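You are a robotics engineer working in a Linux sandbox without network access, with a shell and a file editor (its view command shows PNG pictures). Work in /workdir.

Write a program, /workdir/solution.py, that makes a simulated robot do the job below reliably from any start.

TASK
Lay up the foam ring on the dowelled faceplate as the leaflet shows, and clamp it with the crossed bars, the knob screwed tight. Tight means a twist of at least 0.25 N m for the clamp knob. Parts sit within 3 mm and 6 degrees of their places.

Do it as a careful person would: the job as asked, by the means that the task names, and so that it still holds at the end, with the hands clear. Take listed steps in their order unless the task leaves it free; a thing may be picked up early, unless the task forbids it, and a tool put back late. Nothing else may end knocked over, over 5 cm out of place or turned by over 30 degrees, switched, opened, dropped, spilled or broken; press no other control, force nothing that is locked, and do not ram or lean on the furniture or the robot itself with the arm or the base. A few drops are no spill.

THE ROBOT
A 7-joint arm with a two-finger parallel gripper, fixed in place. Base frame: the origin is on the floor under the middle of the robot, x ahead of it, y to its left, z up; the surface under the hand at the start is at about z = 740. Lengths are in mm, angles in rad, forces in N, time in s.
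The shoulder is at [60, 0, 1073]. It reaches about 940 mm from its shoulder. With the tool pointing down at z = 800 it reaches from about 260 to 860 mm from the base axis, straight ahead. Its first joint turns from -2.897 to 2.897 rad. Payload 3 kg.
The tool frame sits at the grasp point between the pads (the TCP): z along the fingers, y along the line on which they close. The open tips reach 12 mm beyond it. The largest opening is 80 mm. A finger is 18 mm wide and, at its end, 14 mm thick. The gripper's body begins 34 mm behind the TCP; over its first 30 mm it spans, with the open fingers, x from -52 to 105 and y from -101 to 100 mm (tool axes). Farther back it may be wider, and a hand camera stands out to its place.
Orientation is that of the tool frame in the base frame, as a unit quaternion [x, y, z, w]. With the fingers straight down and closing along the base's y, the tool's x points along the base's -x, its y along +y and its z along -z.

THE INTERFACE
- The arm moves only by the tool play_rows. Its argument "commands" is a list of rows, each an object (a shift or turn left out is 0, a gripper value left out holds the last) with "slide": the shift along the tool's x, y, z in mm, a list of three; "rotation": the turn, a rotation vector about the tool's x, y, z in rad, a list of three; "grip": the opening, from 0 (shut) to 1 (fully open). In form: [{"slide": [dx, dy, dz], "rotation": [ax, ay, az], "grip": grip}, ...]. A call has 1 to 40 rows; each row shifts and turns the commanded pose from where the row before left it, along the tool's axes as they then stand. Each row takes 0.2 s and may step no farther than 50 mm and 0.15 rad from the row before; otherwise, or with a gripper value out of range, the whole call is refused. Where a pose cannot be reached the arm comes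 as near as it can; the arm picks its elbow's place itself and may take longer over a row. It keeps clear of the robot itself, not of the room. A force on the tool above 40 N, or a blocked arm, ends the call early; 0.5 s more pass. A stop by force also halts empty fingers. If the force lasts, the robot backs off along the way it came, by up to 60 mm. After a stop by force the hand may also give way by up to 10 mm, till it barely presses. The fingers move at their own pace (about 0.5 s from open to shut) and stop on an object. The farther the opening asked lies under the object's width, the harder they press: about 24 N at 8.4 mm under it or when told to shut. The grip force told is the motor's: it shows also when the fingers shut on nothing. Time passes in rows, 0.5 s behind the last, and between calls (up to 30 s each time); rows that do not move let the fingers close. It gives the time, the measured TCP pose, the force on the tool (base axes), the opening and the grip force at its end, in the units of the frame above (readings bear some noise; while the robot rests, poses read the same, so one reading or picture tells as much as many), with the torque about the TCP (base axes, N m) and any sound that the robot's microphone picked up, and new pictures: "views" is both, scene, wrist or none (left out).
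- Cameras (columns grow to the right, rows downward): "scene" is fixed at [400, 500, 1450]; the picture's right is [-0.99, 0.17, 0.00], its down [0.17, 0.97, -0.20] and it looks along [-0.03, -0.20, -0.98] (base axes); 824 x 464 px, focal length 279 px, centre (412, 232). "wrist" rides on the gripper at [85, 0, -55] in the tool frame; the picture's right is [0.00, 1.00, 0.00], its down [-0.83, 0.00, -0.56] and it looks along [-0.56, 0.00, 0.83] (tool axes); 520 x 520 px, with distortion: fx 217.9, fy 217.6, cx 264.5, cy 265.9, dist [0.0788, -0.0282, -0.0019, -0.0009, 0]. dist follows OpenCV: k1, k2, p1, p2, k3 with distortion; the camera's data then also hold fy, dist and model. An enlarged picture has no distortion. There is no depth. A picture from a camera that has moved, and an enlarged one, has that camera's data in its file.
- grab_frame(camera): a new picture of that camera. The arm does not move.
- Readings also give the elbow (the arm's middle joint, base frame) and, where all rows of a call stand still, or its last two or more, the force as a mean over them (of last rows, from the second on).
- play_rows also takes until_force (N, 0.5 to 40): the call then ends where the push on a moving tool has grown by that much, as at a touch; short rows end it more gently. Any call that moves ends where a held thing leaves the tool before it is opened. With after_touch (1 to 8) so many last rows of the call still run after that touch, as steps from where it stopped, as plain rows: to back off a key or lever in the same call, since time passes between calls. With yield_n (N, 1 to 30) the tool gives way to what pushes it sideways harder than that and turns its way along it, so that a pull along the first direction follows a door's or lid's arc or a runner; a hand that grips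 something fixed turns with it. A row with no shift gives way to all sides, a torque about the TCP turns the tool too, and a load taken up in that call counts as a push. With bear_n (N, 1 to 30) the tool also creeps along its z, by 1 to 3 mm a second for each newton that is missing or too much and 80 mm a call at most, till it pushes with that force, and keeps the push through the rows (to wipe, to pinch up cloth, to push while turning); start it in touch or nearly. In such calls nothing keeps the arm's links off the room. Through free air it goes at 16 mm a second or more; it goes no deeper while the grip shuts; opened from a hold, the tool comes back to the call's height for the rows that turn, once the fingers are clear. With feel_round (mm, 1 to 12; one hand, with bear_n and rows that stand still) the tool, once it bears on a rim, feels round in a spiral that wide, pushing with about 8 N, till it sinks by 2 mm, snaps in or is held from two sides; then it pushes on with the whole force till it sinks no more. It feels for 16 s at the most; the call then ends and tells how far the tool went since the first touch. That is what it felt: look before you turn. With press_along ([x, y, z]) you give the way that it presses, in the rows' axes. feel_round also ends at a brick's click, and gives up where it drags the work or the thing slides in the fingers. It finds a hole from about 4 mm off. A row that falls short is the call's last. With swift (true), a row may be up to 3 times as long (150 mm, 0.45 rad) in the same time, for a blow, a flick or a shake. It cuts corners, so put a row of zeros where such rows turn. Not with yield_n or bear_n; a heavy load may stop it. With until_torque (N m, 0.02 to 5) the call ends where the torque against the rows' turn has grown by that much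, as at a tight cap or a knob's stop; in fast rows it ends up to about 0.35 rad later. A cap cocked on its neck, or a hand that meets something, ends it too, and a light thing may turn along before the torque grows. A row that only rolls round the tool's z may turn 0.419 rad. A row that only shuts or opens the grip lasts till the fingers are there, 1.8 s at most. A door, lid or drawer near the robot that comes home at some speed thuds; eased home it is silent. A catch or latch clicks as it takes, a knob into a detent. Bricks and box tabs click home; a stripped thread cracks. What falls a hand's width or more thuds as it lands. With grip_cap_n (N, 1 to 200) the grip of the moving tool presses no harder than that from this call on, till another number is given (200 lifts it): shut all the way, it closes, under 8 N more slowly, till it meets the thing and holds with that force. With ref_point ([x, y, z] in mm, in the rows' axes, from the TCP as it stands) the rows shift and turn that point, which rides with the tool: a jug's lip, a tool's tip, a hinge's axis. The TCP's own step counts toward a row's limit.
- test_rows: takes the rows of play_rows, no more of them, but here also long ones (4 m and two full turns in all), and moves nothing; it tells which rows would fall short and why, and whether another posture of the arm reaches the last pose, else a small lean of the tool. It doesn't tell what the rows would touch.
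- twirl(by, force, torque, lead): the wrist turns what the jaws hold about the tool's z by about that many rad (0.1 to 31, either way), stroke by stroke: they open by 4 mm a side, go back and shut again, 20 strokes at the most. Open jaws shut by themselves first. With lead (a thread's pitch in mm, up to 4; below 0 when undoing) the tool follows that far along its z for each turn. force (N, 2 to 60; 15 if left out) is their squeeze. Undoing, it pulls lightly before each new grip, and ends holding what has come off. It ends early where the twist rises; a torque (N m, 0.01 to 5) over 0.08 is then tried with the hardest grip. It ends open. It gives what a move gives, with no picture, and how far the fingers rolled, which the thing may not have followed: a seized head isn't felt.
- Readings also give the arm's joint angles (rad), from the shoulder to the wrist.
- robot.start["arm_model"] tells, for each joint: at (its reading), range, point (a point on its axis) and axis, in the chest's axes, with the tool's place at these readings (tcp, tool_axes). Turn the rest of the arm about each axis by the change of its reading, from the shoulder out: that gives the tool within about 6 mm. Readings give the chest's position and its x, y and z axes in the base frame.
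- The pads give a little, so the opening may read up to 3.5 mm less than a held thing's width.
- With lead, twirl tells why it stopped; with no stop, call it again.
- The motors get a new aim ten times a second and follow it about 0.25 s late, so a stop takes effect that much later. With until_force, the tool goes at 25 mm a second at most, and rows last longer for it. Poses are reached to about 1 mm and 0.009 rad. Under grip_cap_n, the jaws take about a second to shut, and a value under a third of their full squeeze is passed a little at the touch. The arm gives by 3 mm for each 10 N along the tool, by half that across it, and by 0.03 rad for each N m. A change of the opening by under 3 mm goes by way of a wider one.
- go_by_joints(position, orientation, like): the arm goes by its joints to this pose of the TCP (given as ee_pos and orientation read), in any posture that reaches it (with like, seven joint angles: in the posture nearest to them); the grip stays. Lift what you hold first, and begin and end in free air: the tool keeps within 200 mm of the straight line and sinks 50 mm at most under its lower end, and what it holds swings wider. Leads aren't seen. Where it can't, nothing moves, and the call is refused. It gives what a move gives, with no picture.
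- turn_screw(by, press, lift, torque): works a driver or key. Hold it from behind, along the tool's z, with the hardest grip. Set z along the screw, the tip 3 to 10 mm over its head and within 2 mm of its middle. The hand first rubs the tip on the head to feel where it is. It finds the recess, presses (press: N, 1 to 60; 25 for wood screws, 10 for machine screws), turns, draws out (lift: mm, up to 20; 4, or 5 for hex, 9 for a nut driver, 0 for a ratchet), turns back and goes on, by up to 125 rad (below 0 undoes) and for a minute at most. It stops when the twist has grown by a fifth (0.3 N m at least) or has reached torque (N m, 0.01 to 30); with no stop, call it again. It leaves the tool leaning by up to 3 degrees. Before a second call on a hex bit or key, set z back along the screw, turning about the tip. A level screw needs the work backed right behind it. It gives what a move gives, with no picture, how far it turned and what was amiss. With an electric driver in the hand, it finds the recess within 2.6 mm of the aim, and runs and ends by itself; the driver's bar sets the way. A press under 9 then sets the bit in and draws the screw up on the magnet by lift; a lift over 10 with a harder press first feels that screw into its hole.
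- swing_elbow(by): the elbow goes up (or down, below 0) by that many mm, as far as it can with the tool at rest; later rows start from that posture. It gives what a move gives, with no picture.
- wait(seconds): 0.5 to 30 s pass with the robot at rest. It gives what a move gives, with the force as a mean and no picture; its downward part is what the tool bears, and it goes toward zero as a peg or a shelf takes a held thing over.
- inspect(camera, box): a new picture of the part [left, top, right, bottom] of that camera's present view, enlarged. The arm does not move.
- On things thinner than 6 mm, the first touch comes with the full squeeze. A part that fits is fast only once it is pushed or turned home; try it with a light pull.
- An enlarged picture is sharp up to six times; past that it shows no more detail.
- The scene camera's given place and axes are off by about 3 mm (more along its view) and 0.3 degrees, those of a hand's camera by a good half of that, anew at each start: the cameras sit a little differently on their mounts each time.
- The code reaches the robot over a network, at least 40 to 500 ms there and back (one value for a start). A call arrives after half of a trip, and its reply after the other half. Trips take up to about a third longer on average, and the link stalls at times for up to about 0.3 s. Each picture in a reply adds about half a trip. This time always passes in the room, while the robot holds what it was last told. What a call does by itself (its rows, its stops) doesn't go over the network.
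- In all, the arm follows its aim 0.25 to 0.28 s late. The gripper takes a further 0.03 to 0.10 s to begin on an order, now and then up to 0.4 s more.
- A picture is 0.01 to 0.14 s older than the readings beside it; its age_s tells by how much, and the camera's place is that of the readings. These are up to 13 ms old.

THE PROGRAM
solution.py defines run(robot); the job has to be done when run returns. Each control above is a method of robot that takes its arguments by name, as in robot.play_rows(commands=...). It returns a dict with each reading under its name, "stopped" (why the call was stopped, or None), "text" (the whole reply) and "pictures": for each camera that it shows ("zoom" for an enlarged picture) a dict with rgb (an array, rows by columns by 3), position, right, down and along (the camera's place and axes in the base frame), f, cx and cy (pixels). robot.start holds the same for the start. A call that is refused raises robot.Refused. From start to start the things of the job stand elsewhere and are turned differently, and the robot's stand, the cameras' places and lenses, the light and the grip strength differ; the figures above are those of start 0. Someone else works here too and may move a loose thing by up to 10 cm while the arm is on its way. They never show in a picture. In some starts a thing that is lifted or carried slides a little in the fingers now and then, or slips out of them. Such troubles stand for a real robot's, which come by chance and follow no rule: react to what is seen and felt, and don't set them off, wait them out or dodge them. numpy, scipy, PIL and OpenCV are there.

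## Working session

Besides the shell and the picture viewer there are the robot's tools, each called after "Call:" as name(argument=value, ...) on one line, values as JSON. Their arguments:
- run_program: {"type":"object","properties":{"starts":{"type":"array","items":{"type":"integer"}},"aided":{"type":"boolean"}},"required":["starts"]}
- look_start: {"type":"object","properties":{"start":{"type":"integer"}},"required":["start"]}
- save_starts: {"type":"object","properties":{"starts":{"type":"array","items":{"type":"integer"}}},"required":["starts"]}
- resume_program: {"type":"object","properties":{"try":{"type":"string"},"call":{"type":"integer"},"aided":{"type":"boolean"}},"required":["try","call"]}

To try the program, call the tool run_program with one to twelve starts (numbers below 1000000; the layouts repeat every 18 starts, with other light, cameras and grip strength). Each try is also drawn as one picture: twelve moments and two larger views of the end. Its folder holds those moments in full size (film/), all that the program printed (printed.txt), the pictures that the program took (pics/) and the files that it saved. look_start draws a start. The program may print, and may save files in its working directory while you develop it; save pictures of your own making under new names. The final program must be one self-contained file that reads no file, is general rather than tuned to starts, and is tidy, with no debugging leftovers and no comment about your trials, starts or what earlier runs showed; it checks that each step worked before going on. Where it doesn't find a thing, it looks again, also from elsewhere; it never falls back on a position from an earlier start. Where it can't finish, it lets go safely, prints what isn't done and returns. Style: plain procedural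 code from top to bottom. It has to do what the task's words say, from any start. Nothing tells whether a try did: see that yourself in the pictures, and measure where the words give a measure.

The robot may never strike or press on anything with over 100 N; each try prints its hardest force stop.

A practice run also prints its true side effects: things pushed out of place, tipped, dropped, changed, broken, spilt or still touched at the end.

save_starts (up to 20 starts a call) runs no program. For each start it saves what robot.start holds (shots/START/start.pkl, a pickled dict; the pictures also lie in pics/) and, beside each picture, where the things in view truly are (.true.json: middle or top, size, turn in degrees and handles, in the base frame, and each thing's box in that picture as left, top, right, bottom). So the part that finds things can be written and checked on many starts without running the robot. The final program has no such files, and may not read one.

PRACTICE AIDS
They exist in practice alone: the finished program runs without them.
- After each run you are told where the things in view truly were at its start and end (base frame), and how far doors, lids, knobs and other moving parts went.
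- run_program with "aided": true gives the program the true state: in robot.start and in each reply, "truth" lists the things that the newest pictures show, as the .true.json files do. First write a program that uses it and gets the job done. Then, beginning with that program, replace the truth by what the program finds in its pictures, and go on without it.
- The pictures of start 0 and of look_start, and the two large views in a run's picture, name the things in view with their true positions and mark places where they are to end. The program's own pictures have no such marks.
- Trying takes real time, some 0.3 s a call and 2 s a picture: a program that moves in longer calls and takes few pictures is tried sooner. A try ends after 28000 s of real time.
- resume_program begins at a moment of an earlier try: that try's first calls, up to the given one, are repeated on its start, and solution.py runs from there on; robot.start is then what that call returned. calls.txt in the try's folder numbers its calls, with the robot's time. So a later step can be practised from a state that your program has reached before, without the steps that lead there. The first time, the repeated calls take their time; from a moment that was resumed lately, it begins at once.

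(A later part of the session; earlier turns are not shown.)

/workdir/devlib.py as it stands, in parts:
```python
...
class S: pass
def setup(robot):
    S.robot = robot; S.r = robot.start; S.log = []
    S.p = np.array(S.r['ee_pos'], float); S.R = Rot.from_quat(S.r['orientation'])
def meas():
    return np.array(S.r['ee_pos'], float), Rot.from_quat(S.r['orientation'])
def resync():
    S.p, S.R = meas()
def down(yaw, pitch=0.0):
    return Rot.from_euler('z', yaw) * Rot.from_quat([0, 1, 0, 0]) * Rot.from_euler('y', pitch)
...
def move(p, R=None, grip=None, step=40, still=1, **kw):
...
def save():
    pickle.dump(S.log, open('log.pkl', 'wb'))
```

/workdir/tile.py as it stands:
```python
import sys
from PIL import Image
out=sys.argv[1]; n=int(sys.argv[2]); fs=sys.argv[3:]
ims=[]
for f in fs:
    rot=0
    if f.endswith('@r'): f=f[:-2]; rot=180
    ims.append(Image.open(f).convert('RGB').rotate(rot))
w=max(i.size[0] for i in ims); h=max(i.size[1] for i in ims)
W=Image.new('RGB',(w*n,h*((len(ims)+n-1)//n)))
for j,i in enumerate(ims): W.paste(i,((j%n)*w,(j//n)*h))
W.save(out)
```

Call:
run_program(starts=[14])

```text
start 14: the program ran to its end; ended at 286 s after 65 calls; force stops 0; side effects: none; picture: runs/008_start14/film.png
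truly, at the start (base frame, mm): green foam segment middle [332.0, 441.0, 752.0], turned 8.0 degrees; green foam segment middle [635.0, 586.0, 752.0], turned 14.0 degrees; green foam segment middle [372.0, -192.0, 752.0], turned 172.0 degrees; green foam segment middle [523.0, 77.0, 752.0], turned -179.0 degrees; cream foam segment middle [349.0, 541.0, 752.0], turned 2.0 degrees; cream foam segment middle [442.0, 790.0, 752.0], turned 11.0 degrees; cream foam segment middle [346.0, 71.0, 752.0], turned -167.0 degrees; cream foam segment middle [535.0, -10.0, 752.0], turned 179.0 degrees; pink foam segment middle [346.0, 625.0, 752.0], turned 4.0 degrees; pink foam segment middle [545.0, 476.0, 752.0], turned -9.0 degrees; pink foam segment middle [357.0, -31.0, 752.0], turned -172.0 degrees; pink foam segment middle [598.0, -104.0, 752.0], turned 169.0 degrees; centre prop middle [674.0, 1.0, 777.0], turned 117.0 degrees; plain clamp bar middle [474.0, 694.0, 750.0], turned -1.0 degrees; blue clamp bar middle [598.0, -241.0, 750.0], turned -148.0 degrees; thick washer middle [602.0, 201.0, 745.0], turned -126.0 degrees
truly, at the end (base frame, mm): green foam segment middle [332.0, 441.0, 752.0], turned 8.0 degrees; green foam segment middle [635.0, 586.0, 752.0], turned 14.0 degrees; green foam segment middle [372.0, -192.0, 752.0], turned 172.0 degrees; green foam segment middle [523.0, 77.0, 752.0], turned -179.0 degrees; cream foam segment middle [349.0, 541.0, 752.0], turned 2.0 degrees; cream foam segment middle [442.0, 790.0, 752.0], turned 11.0 degrees; cream foam segment middle [346.0, 71.0, 752.0], turned -167.0 degrees; cream foam segment middle [535.0, -10.0, 752.0], turned 179.0 degrees; pink foam segment middle [346.0, 625.0, 752.0], turned 4.0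 degrees; pink foam segment middle [545.0, 476.0, 752.0], turned -9.0 degrees; pink foam segment middle [357.0, -31.0, 752.0], turned -172.0 degrees; pink foam segment middle [598.0, -104.0, 752.0], turned 169.0 degrees; centre prop middle [420.0, 259.0, 799.0], turned 117.0 degrees; plain clamp bar middle [420.0, 260.0, 861.0], turned 87.0 degrees; blue clamp bar middle [420.0, 261.0, 861.0], turned 179.0 degrees; thick washer middle [420.0, 260.0, 876.0], turned -128.0 degrees
 0.   ] F [-1.0, 1.2, 0.7] T [-0.01, 0.03, 0.02] op 43.2 32.1 None
move t 82.8 pos [589.2 352.9 931. ] err [ 0.2 -1.7  1. ] [-0.004 -0.002  0.   ] F [-0.1, 0.0, -1.4] T [0.01, 0.0, 0.03] op 43.2 33.4 None
move t 84.5 pos [419.5 258.3 929.5] err [-0.9 -1.1 -0.5] [-0.006 -0.002 -0.002] F [-1.1, 0.7, -0.9] T [0.01, -0.03, -0.04] op 43.2 32.7 None
move t 85.5 pos [419.6 258.7 908.9] err [-0.8 -0.7 -0.1] [-0.004 -0.002  0.   ] F [1.1, -0.4, -1.0] T [-0.02, -0.01, 0.0] op 43.2 33.0 None
move t 88.4 pos [420.3 259.3 900.3] err [-0.1 -0.1 20.3] [-0.006 -0.002  0.   ] F [0.1, 0.2, 0.0] T [0.03, 0.03, -0.02] op 43.2 33.0 stopped in row 11: the force on the tool changed by as much as was asked; the commanded pose now lies on the row's line, as far along as the tool got
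t: 88.4
ee_pos: [420.3, 259.3, 900.3]
orientation: [0.0, 1.0, -0.003, 0.001]
force: [0.1, 0.2, 0.0]
ft_torque: [0.03, 0.03, -0.02]
opening: 43.2
grip_force: 33.0
joint angles: [0.236, 0.0, 0.389, 2.583, -0.009, 0.56, 0.634]
elbow: [126.4, 46.0, 1388.6]
joints allow a turn about the tool's z of: [1.396, -4.189]
chest position: [-0.0, 0.0, 1072.8]
chest axes: [[1.0, 0.0, 0.0], [0.0, 1.0, 0.0], [0.0, 0.0, 1.0]]
stopped in row 11: the force on the tool changed by as much as was asked; the commanded pose now lies on the row's line, as far along as the tool got
{'stopped': None, 't': 153.1, 'ee_pos': [419.3, 260.4, 899.3], 'orientation': [0.508, 0.861, 0.0, 0.003], 'force': [0.4, 1.0, -0.1], 'mean force': [0.49, 0.19, -0.11], 'ft_torque': [0.03, 0.0, 0.02], 'opening': 66.5, 'grip_force': 0.2, 'joint angles': [0.302, 0.002, 0.325, 2.587, -0.012, 0.552, 1.703], 'fingers rolled': 16.755, 'strokes': 6}
{'stopped': None, 't': 218.8, 'ee_pos': [419.7, 259.7, 897.9], 'orientation': [0.508, 0.861, -0.002, 0.002], 'force': [0.1, 0.0, -0.4], 'mean force': [-0.07, 0.12, 0.14], 'ft_torque': [-0.03, 0.02, -0.02], 'opening': 66.0, 'grip_force': 0.0, 'joint angles': [0.314, 0.005, 0.312, 2.583, -0.012, 0.555, 1.703], 'fingers rolled': 15.708, 'strokes': 6}
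{'stopped': None, 't': 285.0, 'ee_pos': [420.5, 260.5, 897.4], 'orientation': [0.508, 0.861, -0.006, 0.0], 'force': [0.0, -0.6, -0.7], 'mean force': [-0.25, -0.22, 0.19], 'ft_torque': [0.02, -0.04, -0.01], 'opening': 66.0, 'grip_force': 0.1, 'joint angles': [0.326, 0.014, 0.3, 2.573, -0.017, 0.569, 1.707], 'fingers rolled': 15.708, 'strokes': 6}
move t 286.4 pos [420.6 261.  977.1] err [ 0.1  0.5 -0.3] [0. 0. 0.] F [0.9, -0.7, -0.7] T [-0.02, 0.0, 0.02] op 66.0 0.1 None
```

```bash
cd /workdir; grep "^move\|^grip t\|heard" runs/008_start14/printed.txt | cut -c1-190 | sed 's/err \[[^]]*\] \[[^]]*\]//' | sed -n 12,44p | cut -c1-130; P=runs/008_start14/pics;  fs=($(ls $P/*wrist.png)); zs=($(ls $P/*zoom.png)); python3 tile.py pics/a.png 3 ${fs[@]:2:3} ${fs[@]:7:2} ${fs[@]:11:1} ${fs[@]:14:1} ${zs[2]} ${fs[@]:18:1}; python3 -c "
from PIL import Image
i=Image.open('pics/a.png'); i.resize((1300,1300)).save('pics/a.png')"; python3 tile.py pics/b.png 2 ${zs[0]} ${zs[1]} ${zs[3]} ${zs[6]}
```

```text
move t 22.5 pos [439.1 692.5 789.7]  F [-0.8, -0.2, 0.5] T [0.01, -0.04, -0.03] op 48.6 0.1 None
move t 24.6 pos [439.4 693.2 756.7]  F [0.1, 0.5, 0.4] T [0.05, -0.02, 0.02] op 48.6 0.1 None
grip t 26.0 pos [439.5 693.3 756.8]  F [0.4, 1.2, 0.0] T [0.02, -0.05, 0.02] op 33.3 33.2 None
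move t 27.8 pos [439.  693.8 930.5]  F [0.7, 0.6, -1.1] T [-0.03, -0.05, -0.02] op 33.3 33.2 None
move t 31.0 pos [420.7 224.  930.1]  F [-0.3, -0.2, -1.2] T [-0.06, -0.02, 0.03] op 33.3 33.0 None
move t 32.0 pos [420.9 224.2 905. ]  F [0.3, 0.1, -0.6] T [-0.04, -0.04, -0.03] op 33.3 33.1 None
move t 33.5 pos [421.6 222.9 900.1]  F [-0.2, 0.3, 0.4] T [0.01, -0.02, 0.01] op 33.3 33.1 stopped in row 5: the force on the tool
grip t 34.5 pos [421.6 222.9 900.1]  F [-0.4, 1.2, -0.1] T [-0.02, 0.05, -0.02] op 44.2 0.1 None
move t 35.5 pos [419.2 223.8 929.9]  F [-1.0, -0.2, 0.1] T [-0.02, 0.03, -0.01] op 44.2 0.0 None
move t 39.1 pos [ 629.4 -221.7  930.2]  F [0.0, -0.9, 0.8] T [-0.02, -0.04, -0.03] op 48.5 0.1 None
move t 40.3 pos [ 630.5 -221.1  860.8]  F [-1.0, -0.3, -0.3] T [0.01, 0.01, 0.01] op 48.5 0.1 None
move t 41.5 pos [ 629.6 -220.9  789.9]  F [-0.2, 0.5, 0.2] T [0.02, -0.02, 0.03] op 48.5 0.0 None
move t 43.6 pos [ 629.9 -221.1  757.3]  F [-0.8, 0.3, 0.2] T [0.01, -0.02, 0.0] op 48.5 0.1 None
grip t 44.6 pos [ 629.9 -221.1  757.2]  F [0.0, 0.0, 0.0] T [-0.01, 0.02, -0.02] op 33.2 33.0 None
move t 46.4 pos [ 629.2 -220.9  930.5]  F [-0.2, 0.7, -0.5] T [0.05, 0.02, -0.01] op 33.2 33.0 None
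move t 49.7 pos [456.6 260.2 930. ]  F [-0.2, -0.8, -1.1] T [0.0, -0.01, -0.02] op 33.2 32.8 None
move t 50.7 pos [458.1 259.7 905.2]  F [-0.1, -0.5, -0.9] T [-0.01, -0.06, 0.03] op 33.2 33.1 None
move t 53.7 pos [458.3 260.5 886. ]  F [0.3, -0.3, 1.2] T [0.03, -0.02, 0.04] op 33.2 32.9 stopped in row 12: the force on the too
grip t 54.7 pos [458.2 260.5 886. ]  F [0.1, -0.6, -0.4] T [-0.01, 0.01, 0.0] op 44.3 0.0 None
move t 55.9 pos [457.7 259.4 929.7]  F [-0.4, 0.2, -0.1] T [0.01, -0.01, 0.02] op 44.3 0.0 None
move t 57.7 pos [603.4 199.9 929. ]  F [-0.3, -0.5, 0.3] T [0.01, -0.02, 0.01] op 48.4 0.0 None
move t 59.1 pos [602.6 200.  829.7]  F [-1.0, 0.1, 0.2] T [0.0, 0.03, 0.04] op 48.4 0.0 None
move t 60.3 pos [602.4 199.6 774.6]  F [0.1, -0.5, -0.9] T [0.01, 0.05, 0.05] op 48.4 0.1 None
move t 62.6 pos [602.7 199.6 753.2]  F [-0.1, 0.1, -0.2] T [0.02, 0.0, 0.02] op 48.4 0.1 None
grip t 64.1 pos [602.7 199.7 753.1]  F [0.5, -0.5, -0.7] T [0.02, -0.01, 0.01] op 31.0 33.5 None
move t 65.9 pos [602.7 199.6 930.5]  F [0.3, 0.3, -0.4] T [0.0, 0.03, 0.02] op 31.0 32.6 None
move t 67.6 pos [419.4 259.5 930. ]  F [-0.8, 0.0, 0.1] T [-0.01, -0.04, 0.01] op 31.0 32.8 None
move t 68.6 pos [419.2 259.  902.6]  F [-0.6, -0.1, -0.4] T [0.03, -0.01, 0.0] op 31.0 33.2 None
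move t 71.3 pos [420.5 259.2 884.1]  F [0.9, -0.2, -0.2] T [0.06, -0.04, 0.02] op 31.0 33.0 stopped in row 11: the force on the to
grip t 72.3 pos [420.6 259.1 884. ]  F [-0.4, 0.4, 0.5] T [0.02, -0.03, 0.02] op 44.1 0.1 None
move t 73.5 pos [420.7 258.8 929.8]  F [-0.7, 0.1, 0.5] T [0.02, 0.02, 0.01] op 44.1 0.0 None
move t 75.2 pos [588.  353.5 929.5]  F [-0.1, -0.6, -0.7] T [0.0, -0.01, 0.01] op 64.1 0.1 None
move t 76.6 pos [588.2 353.7 829.7]  F [0.4, -0.5, 0.5] T [-0.04, -0.02, 0.02] op 64.1 0.0 None
```

View /workdir/pics/a.png

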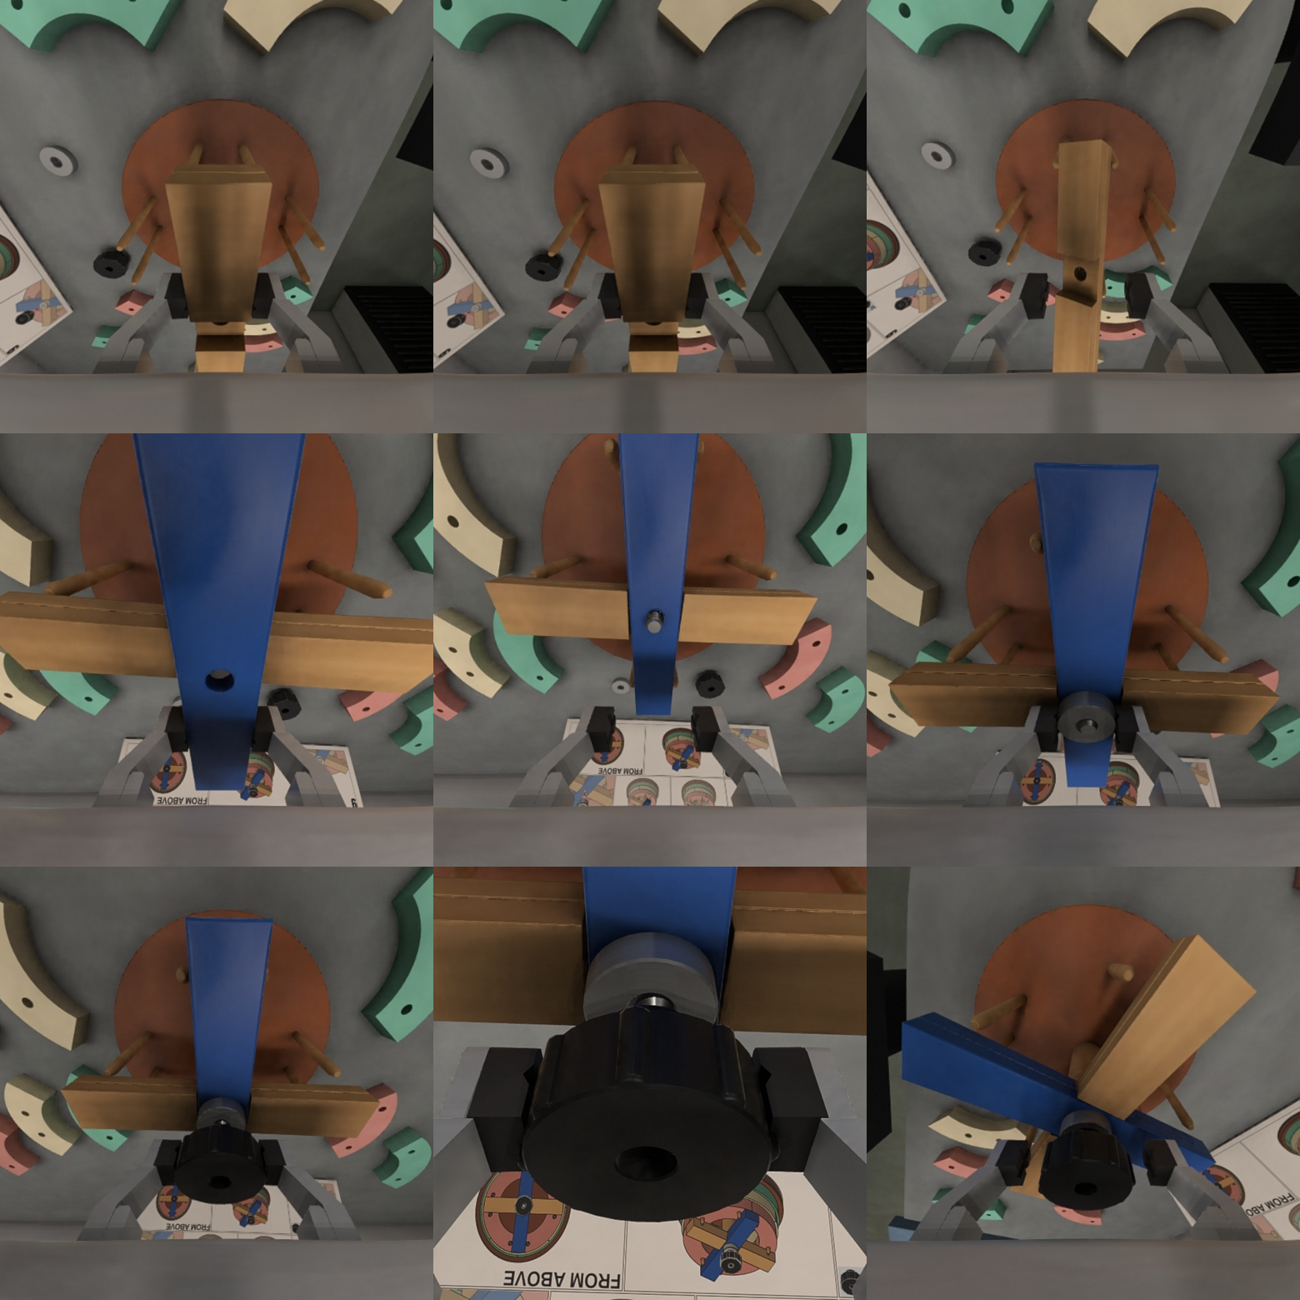

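View /workdir/pics/b.png

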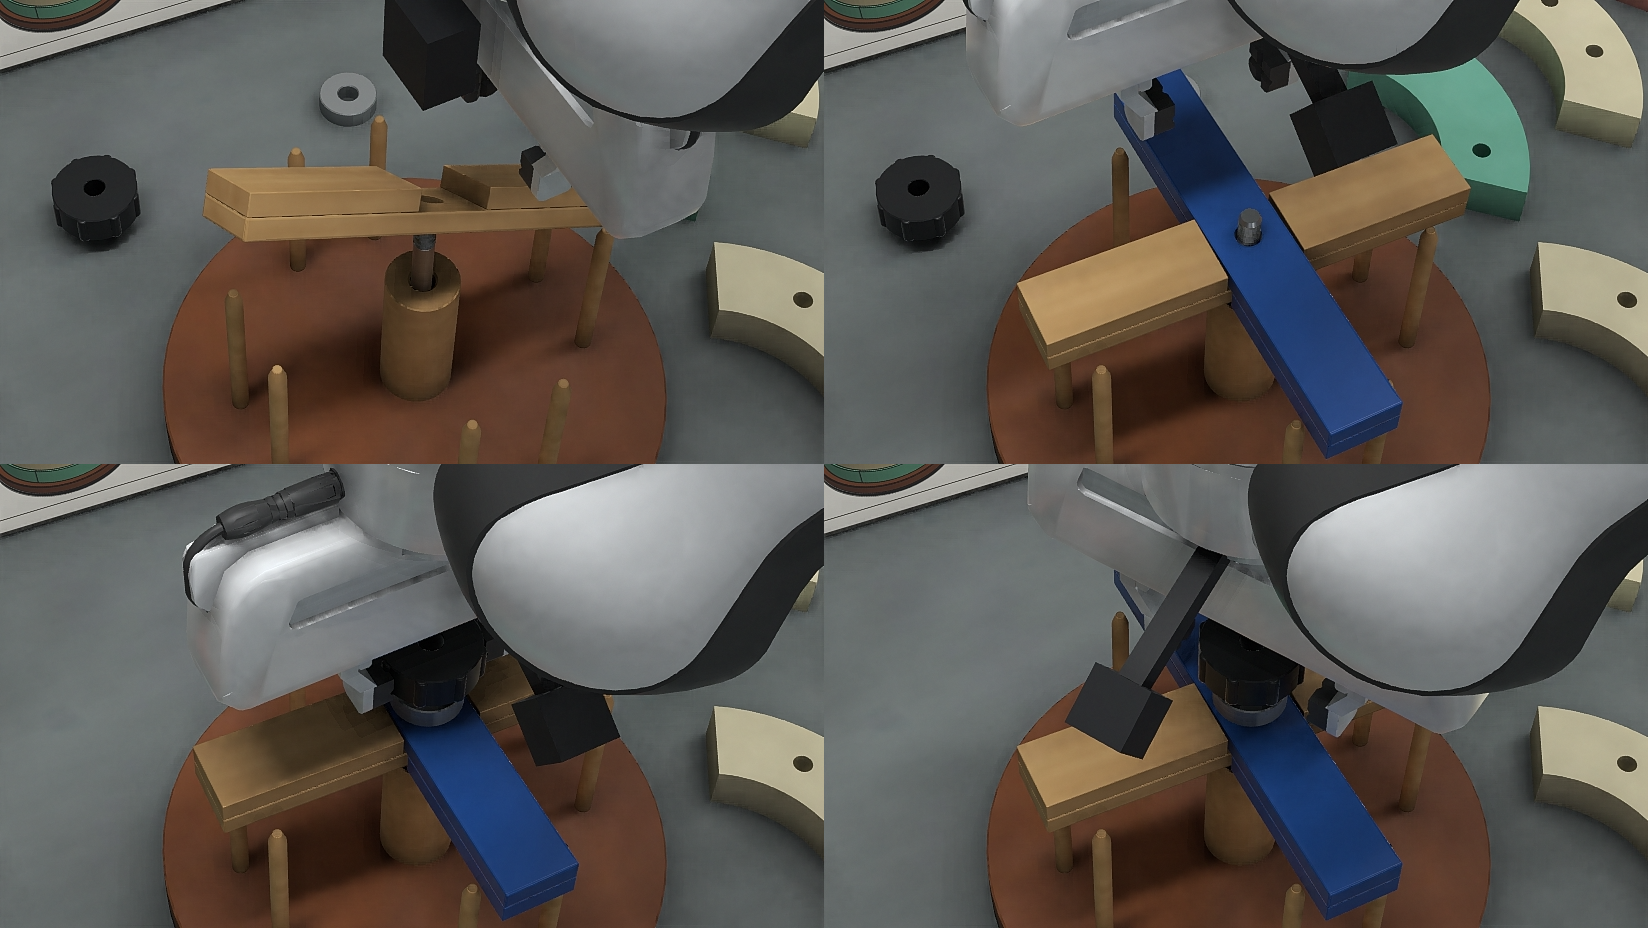

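```bash
cd /workdir; cat devlib.py > solution.py; cat >> solution.py <<'EOF'
def run(robot):
    setup(robot)
    def rep(tag):
        print('   ', tag, S.r['joint angles'], S.r['elbow'], [l for l in S.r['text'].split('\n') if 'short' in l or 'reach' in l])
        if np.linalg.norm(meas()[0] - S.p) > 3: resync()
    for yaw in (0, 1.57, 3.1, -1.5):
        move([450, 0, 930], down(yaw)); rep('home')
        for p in ([350, 0, 930], [350, 0, 860], [350, 0, 800], [310, 0, 800], [310, 0, 870], [310, 0, 930]):
            move(p, down(yaw)); rep(p)
        if yaw == 3.1: move([450, 0, 930], down(1))
    move([420, 260, 940], down(0.5))
    for k in range(2):
        for i in range(8): move(S.p + [0, 0, -3], still=0)
        move(S.p + [0, 0, 24])
    save()
EOF
```

```text
(no output)
```

Call:
run_program(starts=[7])

```text
start 7: the program ran to its end; ended at 76 s after 48 calls; force stops 0; side effects: none; picture: runs/009_start7/film.png
truly, at the start (base frame, mm): green foam segment middle [326.0, 443.0, 752.0], turned 3.0 degrees; green foam segment middle [592.0, 545.0, 752.0], turned -16.0 degrees; green foam segment middle [363.0, -106.0, 752.0], turned 174.0 degrees; green foam segment middle [536.0, 78.0, 752.0], turned 173.0 degrees; cream foam segment middle [343.0, 530.0, 752.0], turned -1.0 degrees; cream foam segment middle [533.0, 694.0, 752.0], turned -10.0 degrees; cream foam segment middle [329.0, 77.0, 752.0], turned 180.0 degrees; cream foam segment middle [553.0, -12.0, 752.0], turned -177.0 degrees; pink foam segment middle [335.0, 643.0, 752.0], turned -30.0 degrees; pink foam segment middle [519.0, 440.0, 752.0], turned -7.0 degrees; pink foam segment middle [310.0, -9.0, 752.0], turned 2.0 degrees; pink foam segment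 middle [560.0, -134.0, 752.0], turned -160.0 degrees; centre prop middle [578.0, 233.0, 777.0], turned 5.0 degrees; plain clamp bar middle [360.0, 793.0, 750.0], turned -174.0 degrees; blue clamp bar middle [400.0, -248.0, 750.0], turned -10.0 degrees; thick washer middle [575.0, 299.0, 745.0], turned 86.0 degrees
truly, at the end (base frame, mm): green foam segment middle [326.0, 443.0, 752.0], turned 3.0 degrees; green foam segment middle [592.0, 545.0, 752.0], turned -16.0 degrees; green foam segment middle [363.0, -106.0, 752.0], turned 174.0 degrees; green foam segment middle [536.0, 78.0, 752.0], turned 173.0 degrees; cream foam segment middle [343.0, 530.0, 752.0], turned -1.0 degrees; cream foam segment middle [533.0, 694.0, 752.0], turned -10.0 degrees; cream foam segment middle [329.0, 77.0, 752.0], turned 180.0 degrees; cream foam segment middle [553.0, -12.0, 752.0], turned -177.0 degrees; pink foam segment middle [335.0, 643.0, 752.0], turned -30.0 degrees; pink foam segment middle [519.0, 440.0, 752.0], turned -7.0 degrees; pink foam segment middle [310.0, -9.0, 752.0], turned 2.0 degrees; pink foam segment middle [560.0, -134.0, 752.0], turned -160.0 degrees; centre prop middle [578.0, 233.0, 777.0], turned 5.0 degrees; plain clamp bar middle [360.0, 793.0, 750.0], turned -174.0 degrees; blue clamp bar middle [400.0, -248.0, 750.0], turned -10.0 degrees; thick washer middle [575.0, 299.0, 745.0], turned 86.0 degrees
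-0.7 -0.8 -1.1] [-0.0024 -0.0068  0.0011] F [0.6, -1.1, 1.1] T [0.01, 0.02, -0.01] op 79.9 0.0 None
move t 58.4 pos [419.4 259.  934. ] err [-0.6 -1.   0. ] [-0.0024 -0.0068  0.0011] F [0.1, 0.1, -0.2] T [0.0, 0.01, -0.02] op 79.9 0.0 None
move t 59.5 pos [419.5 258.8 929.9] err [-0.5 -1.2 -1.1] [-0.0029 -0.0049  0.0011] F [-0.4, 0.8, -0.1] T [-0.03, 0.04, 0.02] op 79.9 0.1 None
move t 60.5 pos [419.5 259.  927.3] err [-0.5 -1.  -0.7] [-0.0024 -0.0068  0.0011] F [-0.5, -0.4, -0.5] T [-0.01, -0.01, 0.01] op 79.9 0.0 None
move t 61.6 pos [419.9 258.8 923.3] err [-0.1 -1.2 -1.7] [-0.0024 -0.0068  0.0011] F [-1.1, 0.4, -0.1] T [0.01, 0.0, -0.02] op 79.9 0.1 None
move t 62.6 pos [419.7 258.6 920.7] err [-0.3 -1.4 -1.3] [-0.0024 -0.0068  0.0011] F [-0.7, -0.4, 0.6] T [0.0, 0.01, 0.03] op 79.9 0.2 None
move t 63.7 pos [419.2 259.2 917.3] err [-0.8 -0.8 -1.7] [-0.0024 -0.0068  0.0011] F [-1.0, 0.3, -0.7] T [0.0, -0.01, 0.02] op 79.9 0.1 None
move t 64.7 pos [419.  259.2 914.9] err [-1.  -0.8 -1.1] [-0.0024 -0.0068  0.0011] F [0.5, 0.0, 0.4] T [-0.01, 0.02, 0.03] op 79.9 0.0 None
move t 66.0 pos [418.8 259.7 938. ] err [-1.2 -0.3 -2. ] [-0.0024 -0.0068  0.0011] F [-0.3, 0.3, -0.4] T [-0.02, 0.0, -0.02] op 79.9 0.0 None
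move t 67.0 pos [419.5 259.9 936. ] err [-0.5 -0.1 -1. ] [-0.0024 -0.0068  0.0011] F [0.0, -0.7, 0.2] T [-0.01, 0.03, 0.01] op 79.9 0.1 None
move t 68.1 pos [420.1 261.  932.5] err [ 0.1  1.  -1.5] [-0.0024 -0.0068  0.003 ] F [0.4, 0.2, 0.5] T [-0.01, 0.03, -0.01] op 79.9 0.0 None
move t 69.2 pos [419.6 260.9 929.7] err [-0.4  0.9 -1.3] [-0.0024 -0.0068  0.0011] F [0.0, -0.1, 0.5] T [0.01, -0.05, -0.01] op 79.9 0.0 None
move t 70.2 pos [419.2 260.  926.6] err [-0.8  0.  -1.4] [-0.0024 -0.0068  0.0011] F [0.6, 0.5, 0.2] T [0.01, -0.01, 0.02] op 79.9 0.1 None
move t 71.3 pos [419.1 260.1 923.7] err [-0.9  0.1 -1.3] [-0.0024 -0.0068  0.0011] F [-0.6, 0.5, 0.5] T [-0.01, -0.02, -0.01] op 79.9 0.0 None
move t 72.3 pos [419.8 260.5 920.6] err [-0.2  0.5 -1.4] [-0.0029 -0.0049  0.0011] F [0.0, 0.5, 0.6] T [-0.03, 0.01, -0.01] op 79.9 0.1 None
move t 73.3 pos [419.1 260.3 917.3] err [-0.9  0.3 -1.7] [-0.0024 -0.0068  0.0011] F [-0.8, 0.7, 0.2] T [0.02, 0.03, 0.03] op 79.9 0.1 None
move t 74.3 pos [419.1 260.1 913.9] err [-0.9  0.1 -2.1] [-0.0024 -0.0068  0.0011] F [-0.5, -0.9, 0.5] T [-0.03, -0.02, 0.01] op 79.9 0.0 None
move t 75.6 pos [420.2 260.4 938.1] err [ 0.2  0.4 -1.9] [-0.0024 -0.0068  0.0011] F [0.1, 0.0, 0.0] T [0.02, 0.02, 0.02] op 79.9 0.0 None
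```

```bash
cd /workdir; sed 's/ F \[.*//' runs/009_start7/printed.txt | awk '/^move/{if(b)print b; b=$0; next}{b=b $0}END{print b}' | cut -c6-220 | sed 's/  */ /g'
```

```text
t 1.9 pos [450.4 -1. 930.2] err [ 0.4 -1. 0.2] [ 0. -0.002 0. ] home [0.014, -0.225, -0.017, 2.738, -0.007, 0.627, 0.002] [70.7, 0.2, 1400.5] []
t 4.0 pos [3.490e+02 9.000e-01 9.287e+02] err [-1. 0.9 -1.3] [0. 0. 0.] [350, 0, 930] [0.295, -0.609, -0.389, 3.033, -0.34, 0.71, 0.234] [-45.0, -62.7, 1379.4] []
t 5.5 pos [350.4 1.9 857.7] err [ 0.4 1.9 -2.3] [0. 0. 0.] [350, 0, 860] [0.654, -0.342, -0.866, 3.03, -0.672, 0.422, 0.449] [56.1, -83.8, 1390.9] []
t 7.4 pos [351. -1.1 809.3] err [ 1. -1.1 9.3] [0.002 0.004 0. ] [350, 0, 800] [1.442, -0.04, -1.55, 3.032, -0.325, 0.122, 0.216] [141.5, -19.3, 1391.1] ['out of reach, approached as far as the arm can: row
t 8.4 pos [ 3.498e+02 -6.000e-01 8.093e+02] err [39.8 -0.6 9.3] [0. 0.004 0. ] [310, 0, 800] [1.433, -0.047, -1.56, 3.032, -0.391, 0.124, 0.262] [140.8, -26.4, 1389.4] ["out of reach, approached as far as 
t 9.7 pos [347.2 0. 813.2] err [ 37.2 0. -56.8] [-0.002 0.002 -0.002] [310, 0, 870] [1.213, -0.087, -1.4, 3.026, -0.593, 0.157, 0.401] [131.5, -42.7, 1389.9] ["out of reach, approached as far as the arm ca
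t 10.9 pos [340.7 -1.6 830.7] err [ 30.7 -1.6 -99.3] [-0.002 0. -0.002] [310, 0, 930] [0.913, -0.255, -1.196, 3.028, -0.864, 0.316, 0.569] [88.2, -86.1, 1385.6] ["out of reach, approached as far as the arm 
t 14.3 pos [4.500e+02 8.000e-01 9.316e+02] err [0. 0.8 1.6] [0.0014 0.0014 0.0079] home [1.218, -0.691, -1.297, 2.67, -0.88, 0.916, -0.944] [71.4, -200.1, 1331.6] []
t 16.0 pos [350. -1.4 931.5] err [ 0. -1.4 1.5] [ 0.0028 -0. 0.0065] [350, 0, 930] [0.838, -0.941, -1.051, 2.964, -0.948, 1.037, -0.92] [-41.8, -218.7, 1292.3] []
t 18.0 pos [350.2 2.1 861.8] err [0.2 2.1 1.8] [0.0014 0.0014 0.0065] [350, 0, 860] [0.824, -0.456, -1.089, 3.007, -0.876, 0.529, -0.993] [43.9, -125.0, 1374.8] []
t 19.6 pos [ 3.485e+02 -2.000e-01 8.102e+02] err [-1.5 -0.2 10.2] [ 0.0014 -0.0042 0.0036] [350, 0, 800] [1.374, -0.058, -1.527, 3.033, -0.478, 0.122, -1.253] [139.6, -31.5, 1388.3] ['out of reach, approached a
t 20.6 pos [ 3.484e+02 -2.000e-01 8.102e+02] err [38.4 -0.2 10.2] [ 0.0014 -0.0014 0.0036] [310, 0, 800] [1.372, -0.058, -1.525, 3.032, -0.48, 0.124, -1.251] [139.6, -31.5, 1388.3] ["out of reach, approached as
t 21.9 pos [ 3.440e+02 -1.000e-01 8.173e+02] err [ 34. -0.1 -52.7] [-0. -0.0028 0.0065] [310, 0, 870] [1.094, -0.133, -1.325, 3.026, -0.728, 0.194, -1.086] [122.9, -58.8, 1388.9] ["out of reach, approache
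t 23.1 pos [ 3.404e+02 -7.000e-01 8.273e+02] err [ 30.4 -0.7 -102.7] [-0. -0.0028 0.0036] [310, 0, 930] [0.946, -0.229, -1.223, 3.03, -0.857, 0.286, -1.007] [97.7, -81.1, 1388.3] ["out of reach, approach
t 26.3 pos [452.9 1.7 932.3] err [2.9 1.7 2.3] [0.0041 0.0059 0.0016] home [1.225, -0.674, -1.297, 2.663, -0.859, 0.909, -2.478] [73.6, -196.4, 1331.4] []
t 27.9 pos [349.2 1.5 928. ] err [-0.8 1.5 -2. ] [-0.0001 -0.004 -0.0004] [350, 0, 930] [0.838, -0.923, -1.049, 2.971, -0.955, 1.014, -2.433] [-40.0, -221.0, 1294.7] []
t 29.8 pos [348.8 1.5 859.1] err [-1.2 1.5 -0.9] [-0. -0.002 -0.0004] [350, 0, 860] [0.817, -0.438, -1.087, 3.014, -0.881, 0.51, -2.513] [46.0, -121.0, 1376.6] []
t 31.2 pos [ 3.503e+02 -4.000e-01 8.108e+02] err [ 0.3 -0.4 10.8] [-0. -0.002 -0.0024] [350, 0, 800] [1.346, -0.058, -1.494, 3.03, -0.459, 0.127, -2.789] [138.0, -30.0, 1389.8] ["out of reach, approached as
t 32.2 pos [3.494e+02 2.000e-01 8.109e+02] err [39.4 0.2 10.9] [-0. -0.002 -0.0004] [310, 0, 800] [1.332, -0.058, -1.482, 3.032, -0.475, 0.127, -2.777] [136.9, -27.8, 1390.2] ["out of reach, approached as f
t 33.3 pos [ 3.488e+02 -7.000e-01 8.120e+02] err [ 38.8 -0.7 -58. ] [-0.002 -0.002 -0.0004] [310, 0, 870] [1.279, -0.07, -1.447, 3.028, -0.529, 0.138, -2.744] [135.6, -32.1, 1388.5] ["out of reach, approached
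t 34.5 pos [ 3.407e+02 -3.000e-01 8.347e+02] err [ 30.7 -0.3 -95.3] [-0.0041 -0.0059 -0.0024] [310, 0, 930] [0.881, -0.284, -1.168, 3.03, -0.897, 0.342, -2.503] [81.6, -92.7, 1386.4] ["out of reach, approached 
t 38.6 pos [451.3 1.1 930.8] err [1.3 1.1 0.8] [ 0.0008 0.0027 -0.0011]
t 43.2 pos [450.5 1. 931.1] err [0.5 1. 1.1] [-0.0015 0.0014 -0.0029] home [0.279, -0.234, -0.293, 2.735, -0.117, 0.635, 1.592] [69.9, -23.5, 1400.0] []
t 44.9 pos [349.5 1. 930.9] err [-0.5 1. 0.9] [-0.0028 -0.0001 -0.0015] [350, 0, 930] [0.213, -0.6, -0.274, 3.033, -0.243, 0.705, 1.67] [-47.1, -44.2, 1380.6] []
t 46.5 pos [349.3 2.8 863.7] err [-0.7 2.8 3.7] [-0.0028 -0.0001 -0.0015] [350, 0, 860] [0.661, -0.389, -0.876, 3.032, -0.709, 0.469, 1.977] [42.7, -98.1, 1384.9] []
t 48.5 pos [3.497e+02 1.000e-01 8.090e+02] err [-0.3 0.1 9. ] [0.0057 0.0002 0.0014] [350, 0, 800] [1.48, -0.049, -1.606, 3.035, -0.379, 0.113, 1.747] [138.8, -26.9, 1386.3] ['out of reach, approached as far as
t 49.5 pos [ 3.496e+02 -4.000e-01 8.090e+02] err [39.6 -0.4 9. ] [0.0057 0.0002 0.0014] [310, 0, 800] [1.477, -0.047, -1.604, 3.035, -0.379, 0.115, 1.749] [140.5, -24.4, 1387.7] ["out of reach, approached as fa
t 51.3 pos [341.2 -1.1 822.4] err [ 31.2 -1.1 -47.6] [ 0.0015 -0.0014 -0.0015] [310, 0, 870] [0.983, -0.178, -1.241, 3.032, -0.787, 0.234, 2.021] [107.1, -67.9, 1389.1] ["out of reach, approached as far as the 
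t 52.3 pos [ 3.393e+02 -4.000e-01 8.342e+02] err [ 29.3 -0.4 -95.8] [0.004 0.0072 0.0027] [310, 0, 930] [0.878, -0.286, -1.162, 3.033, -0.859, 0.347, 2.058] [81.0, -91.2, 1386.2] ['out of reach, approached as 
t 56.3 pos [418.5 259.6 939.6] err [-1.5 -0.4 -0.4] [-0.0029 -0.0049 0.003 ]
t 57.4 pos [419.3 259.2 935.9] err [-0.7 -0.8 -1.1] [-0.0024 -0.0068 0.0011]
t 58.4 pos [419.4 259. 934. ] err [-0.6 -1. 0. ] [-0.0024 -0.0068 0.0011]
t 59.5 pos [419.5 258.8 929.9] err [-0.5 -1.2 -1.1] [-0.0029 -0.0049 0.0011]
t 60.5 pos [419.5 259. 927.3] err [-0.5 -1. -0.7] [-0.0024 -0.0068 0.0011]
t 61.6 pos [419.9 258.8 923.3] err [-0.1 -1.2 -1.7] [-0.0024 -0.0068 0.0011]
t 62.6 pos [419.7 258.6 920.7] err [-0.3 -1.4 -1.3] [-0.0024 -0.0068 0.0011]
t 63.7 pos [419.2 259.2 917.3] err [-0.8 -0.8 -1.7] [-0.0024 -0.0068 0.0011]
t 64.7 pos [419. 259.2 914.9] err [-1. -0.8 -1.1] [-0.0024 -0.0068 0.0011]
t 66.0 pos [418.8 259.7 938. ] err [-1.2 -0.3 -2. ] [-0.0024 -0.0068 0.0011]
t 67.0 pos [419.5 259.9 936. ] err [-0.5 -0.1 -1. ] [-0.0024 -0.0068 0.0011]
t 68.1 pos [420.1 261. 932.5] err [ 0.1 1. -1.5] [-0.0024 -0.0068 0.003 ]
t 69.2 pos [419.6 260.9 929.7] err [-0.4 0.9 -1.3] [-0.0024 -0.0068 0.0011]
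t 70.2 pos [419.2 260. 926.6] err [-0.8 0. -1.4] [-0.0024 -0.0068 0.0011]
t 71.3 pos [419.1 260.1 923.7] err [-0.9 0.1 -1.3] [-0.0024 -0.0068 0.0011]
t 72.3 pos [419.8 260.5 920.6] err [-0.2 0.5 -1.4] [-0.0029 -0.0049 0.0011]
t 73.3 pos [419.1 260.3 917.3] err [-0.9 0.3 -1.7] [-0.0024 -0.0068 0.0011]
t 74.3 pos [419.1 260.1 913.9] err [-0.9 0.1 -2.1] [-0.0024 -0.0068 0.0011]
t 75.6 pos [420.2 260.4 938.1] err [ 0.2 0.4 -1.9] [-0.0024 -0.0068 0.0011]
```

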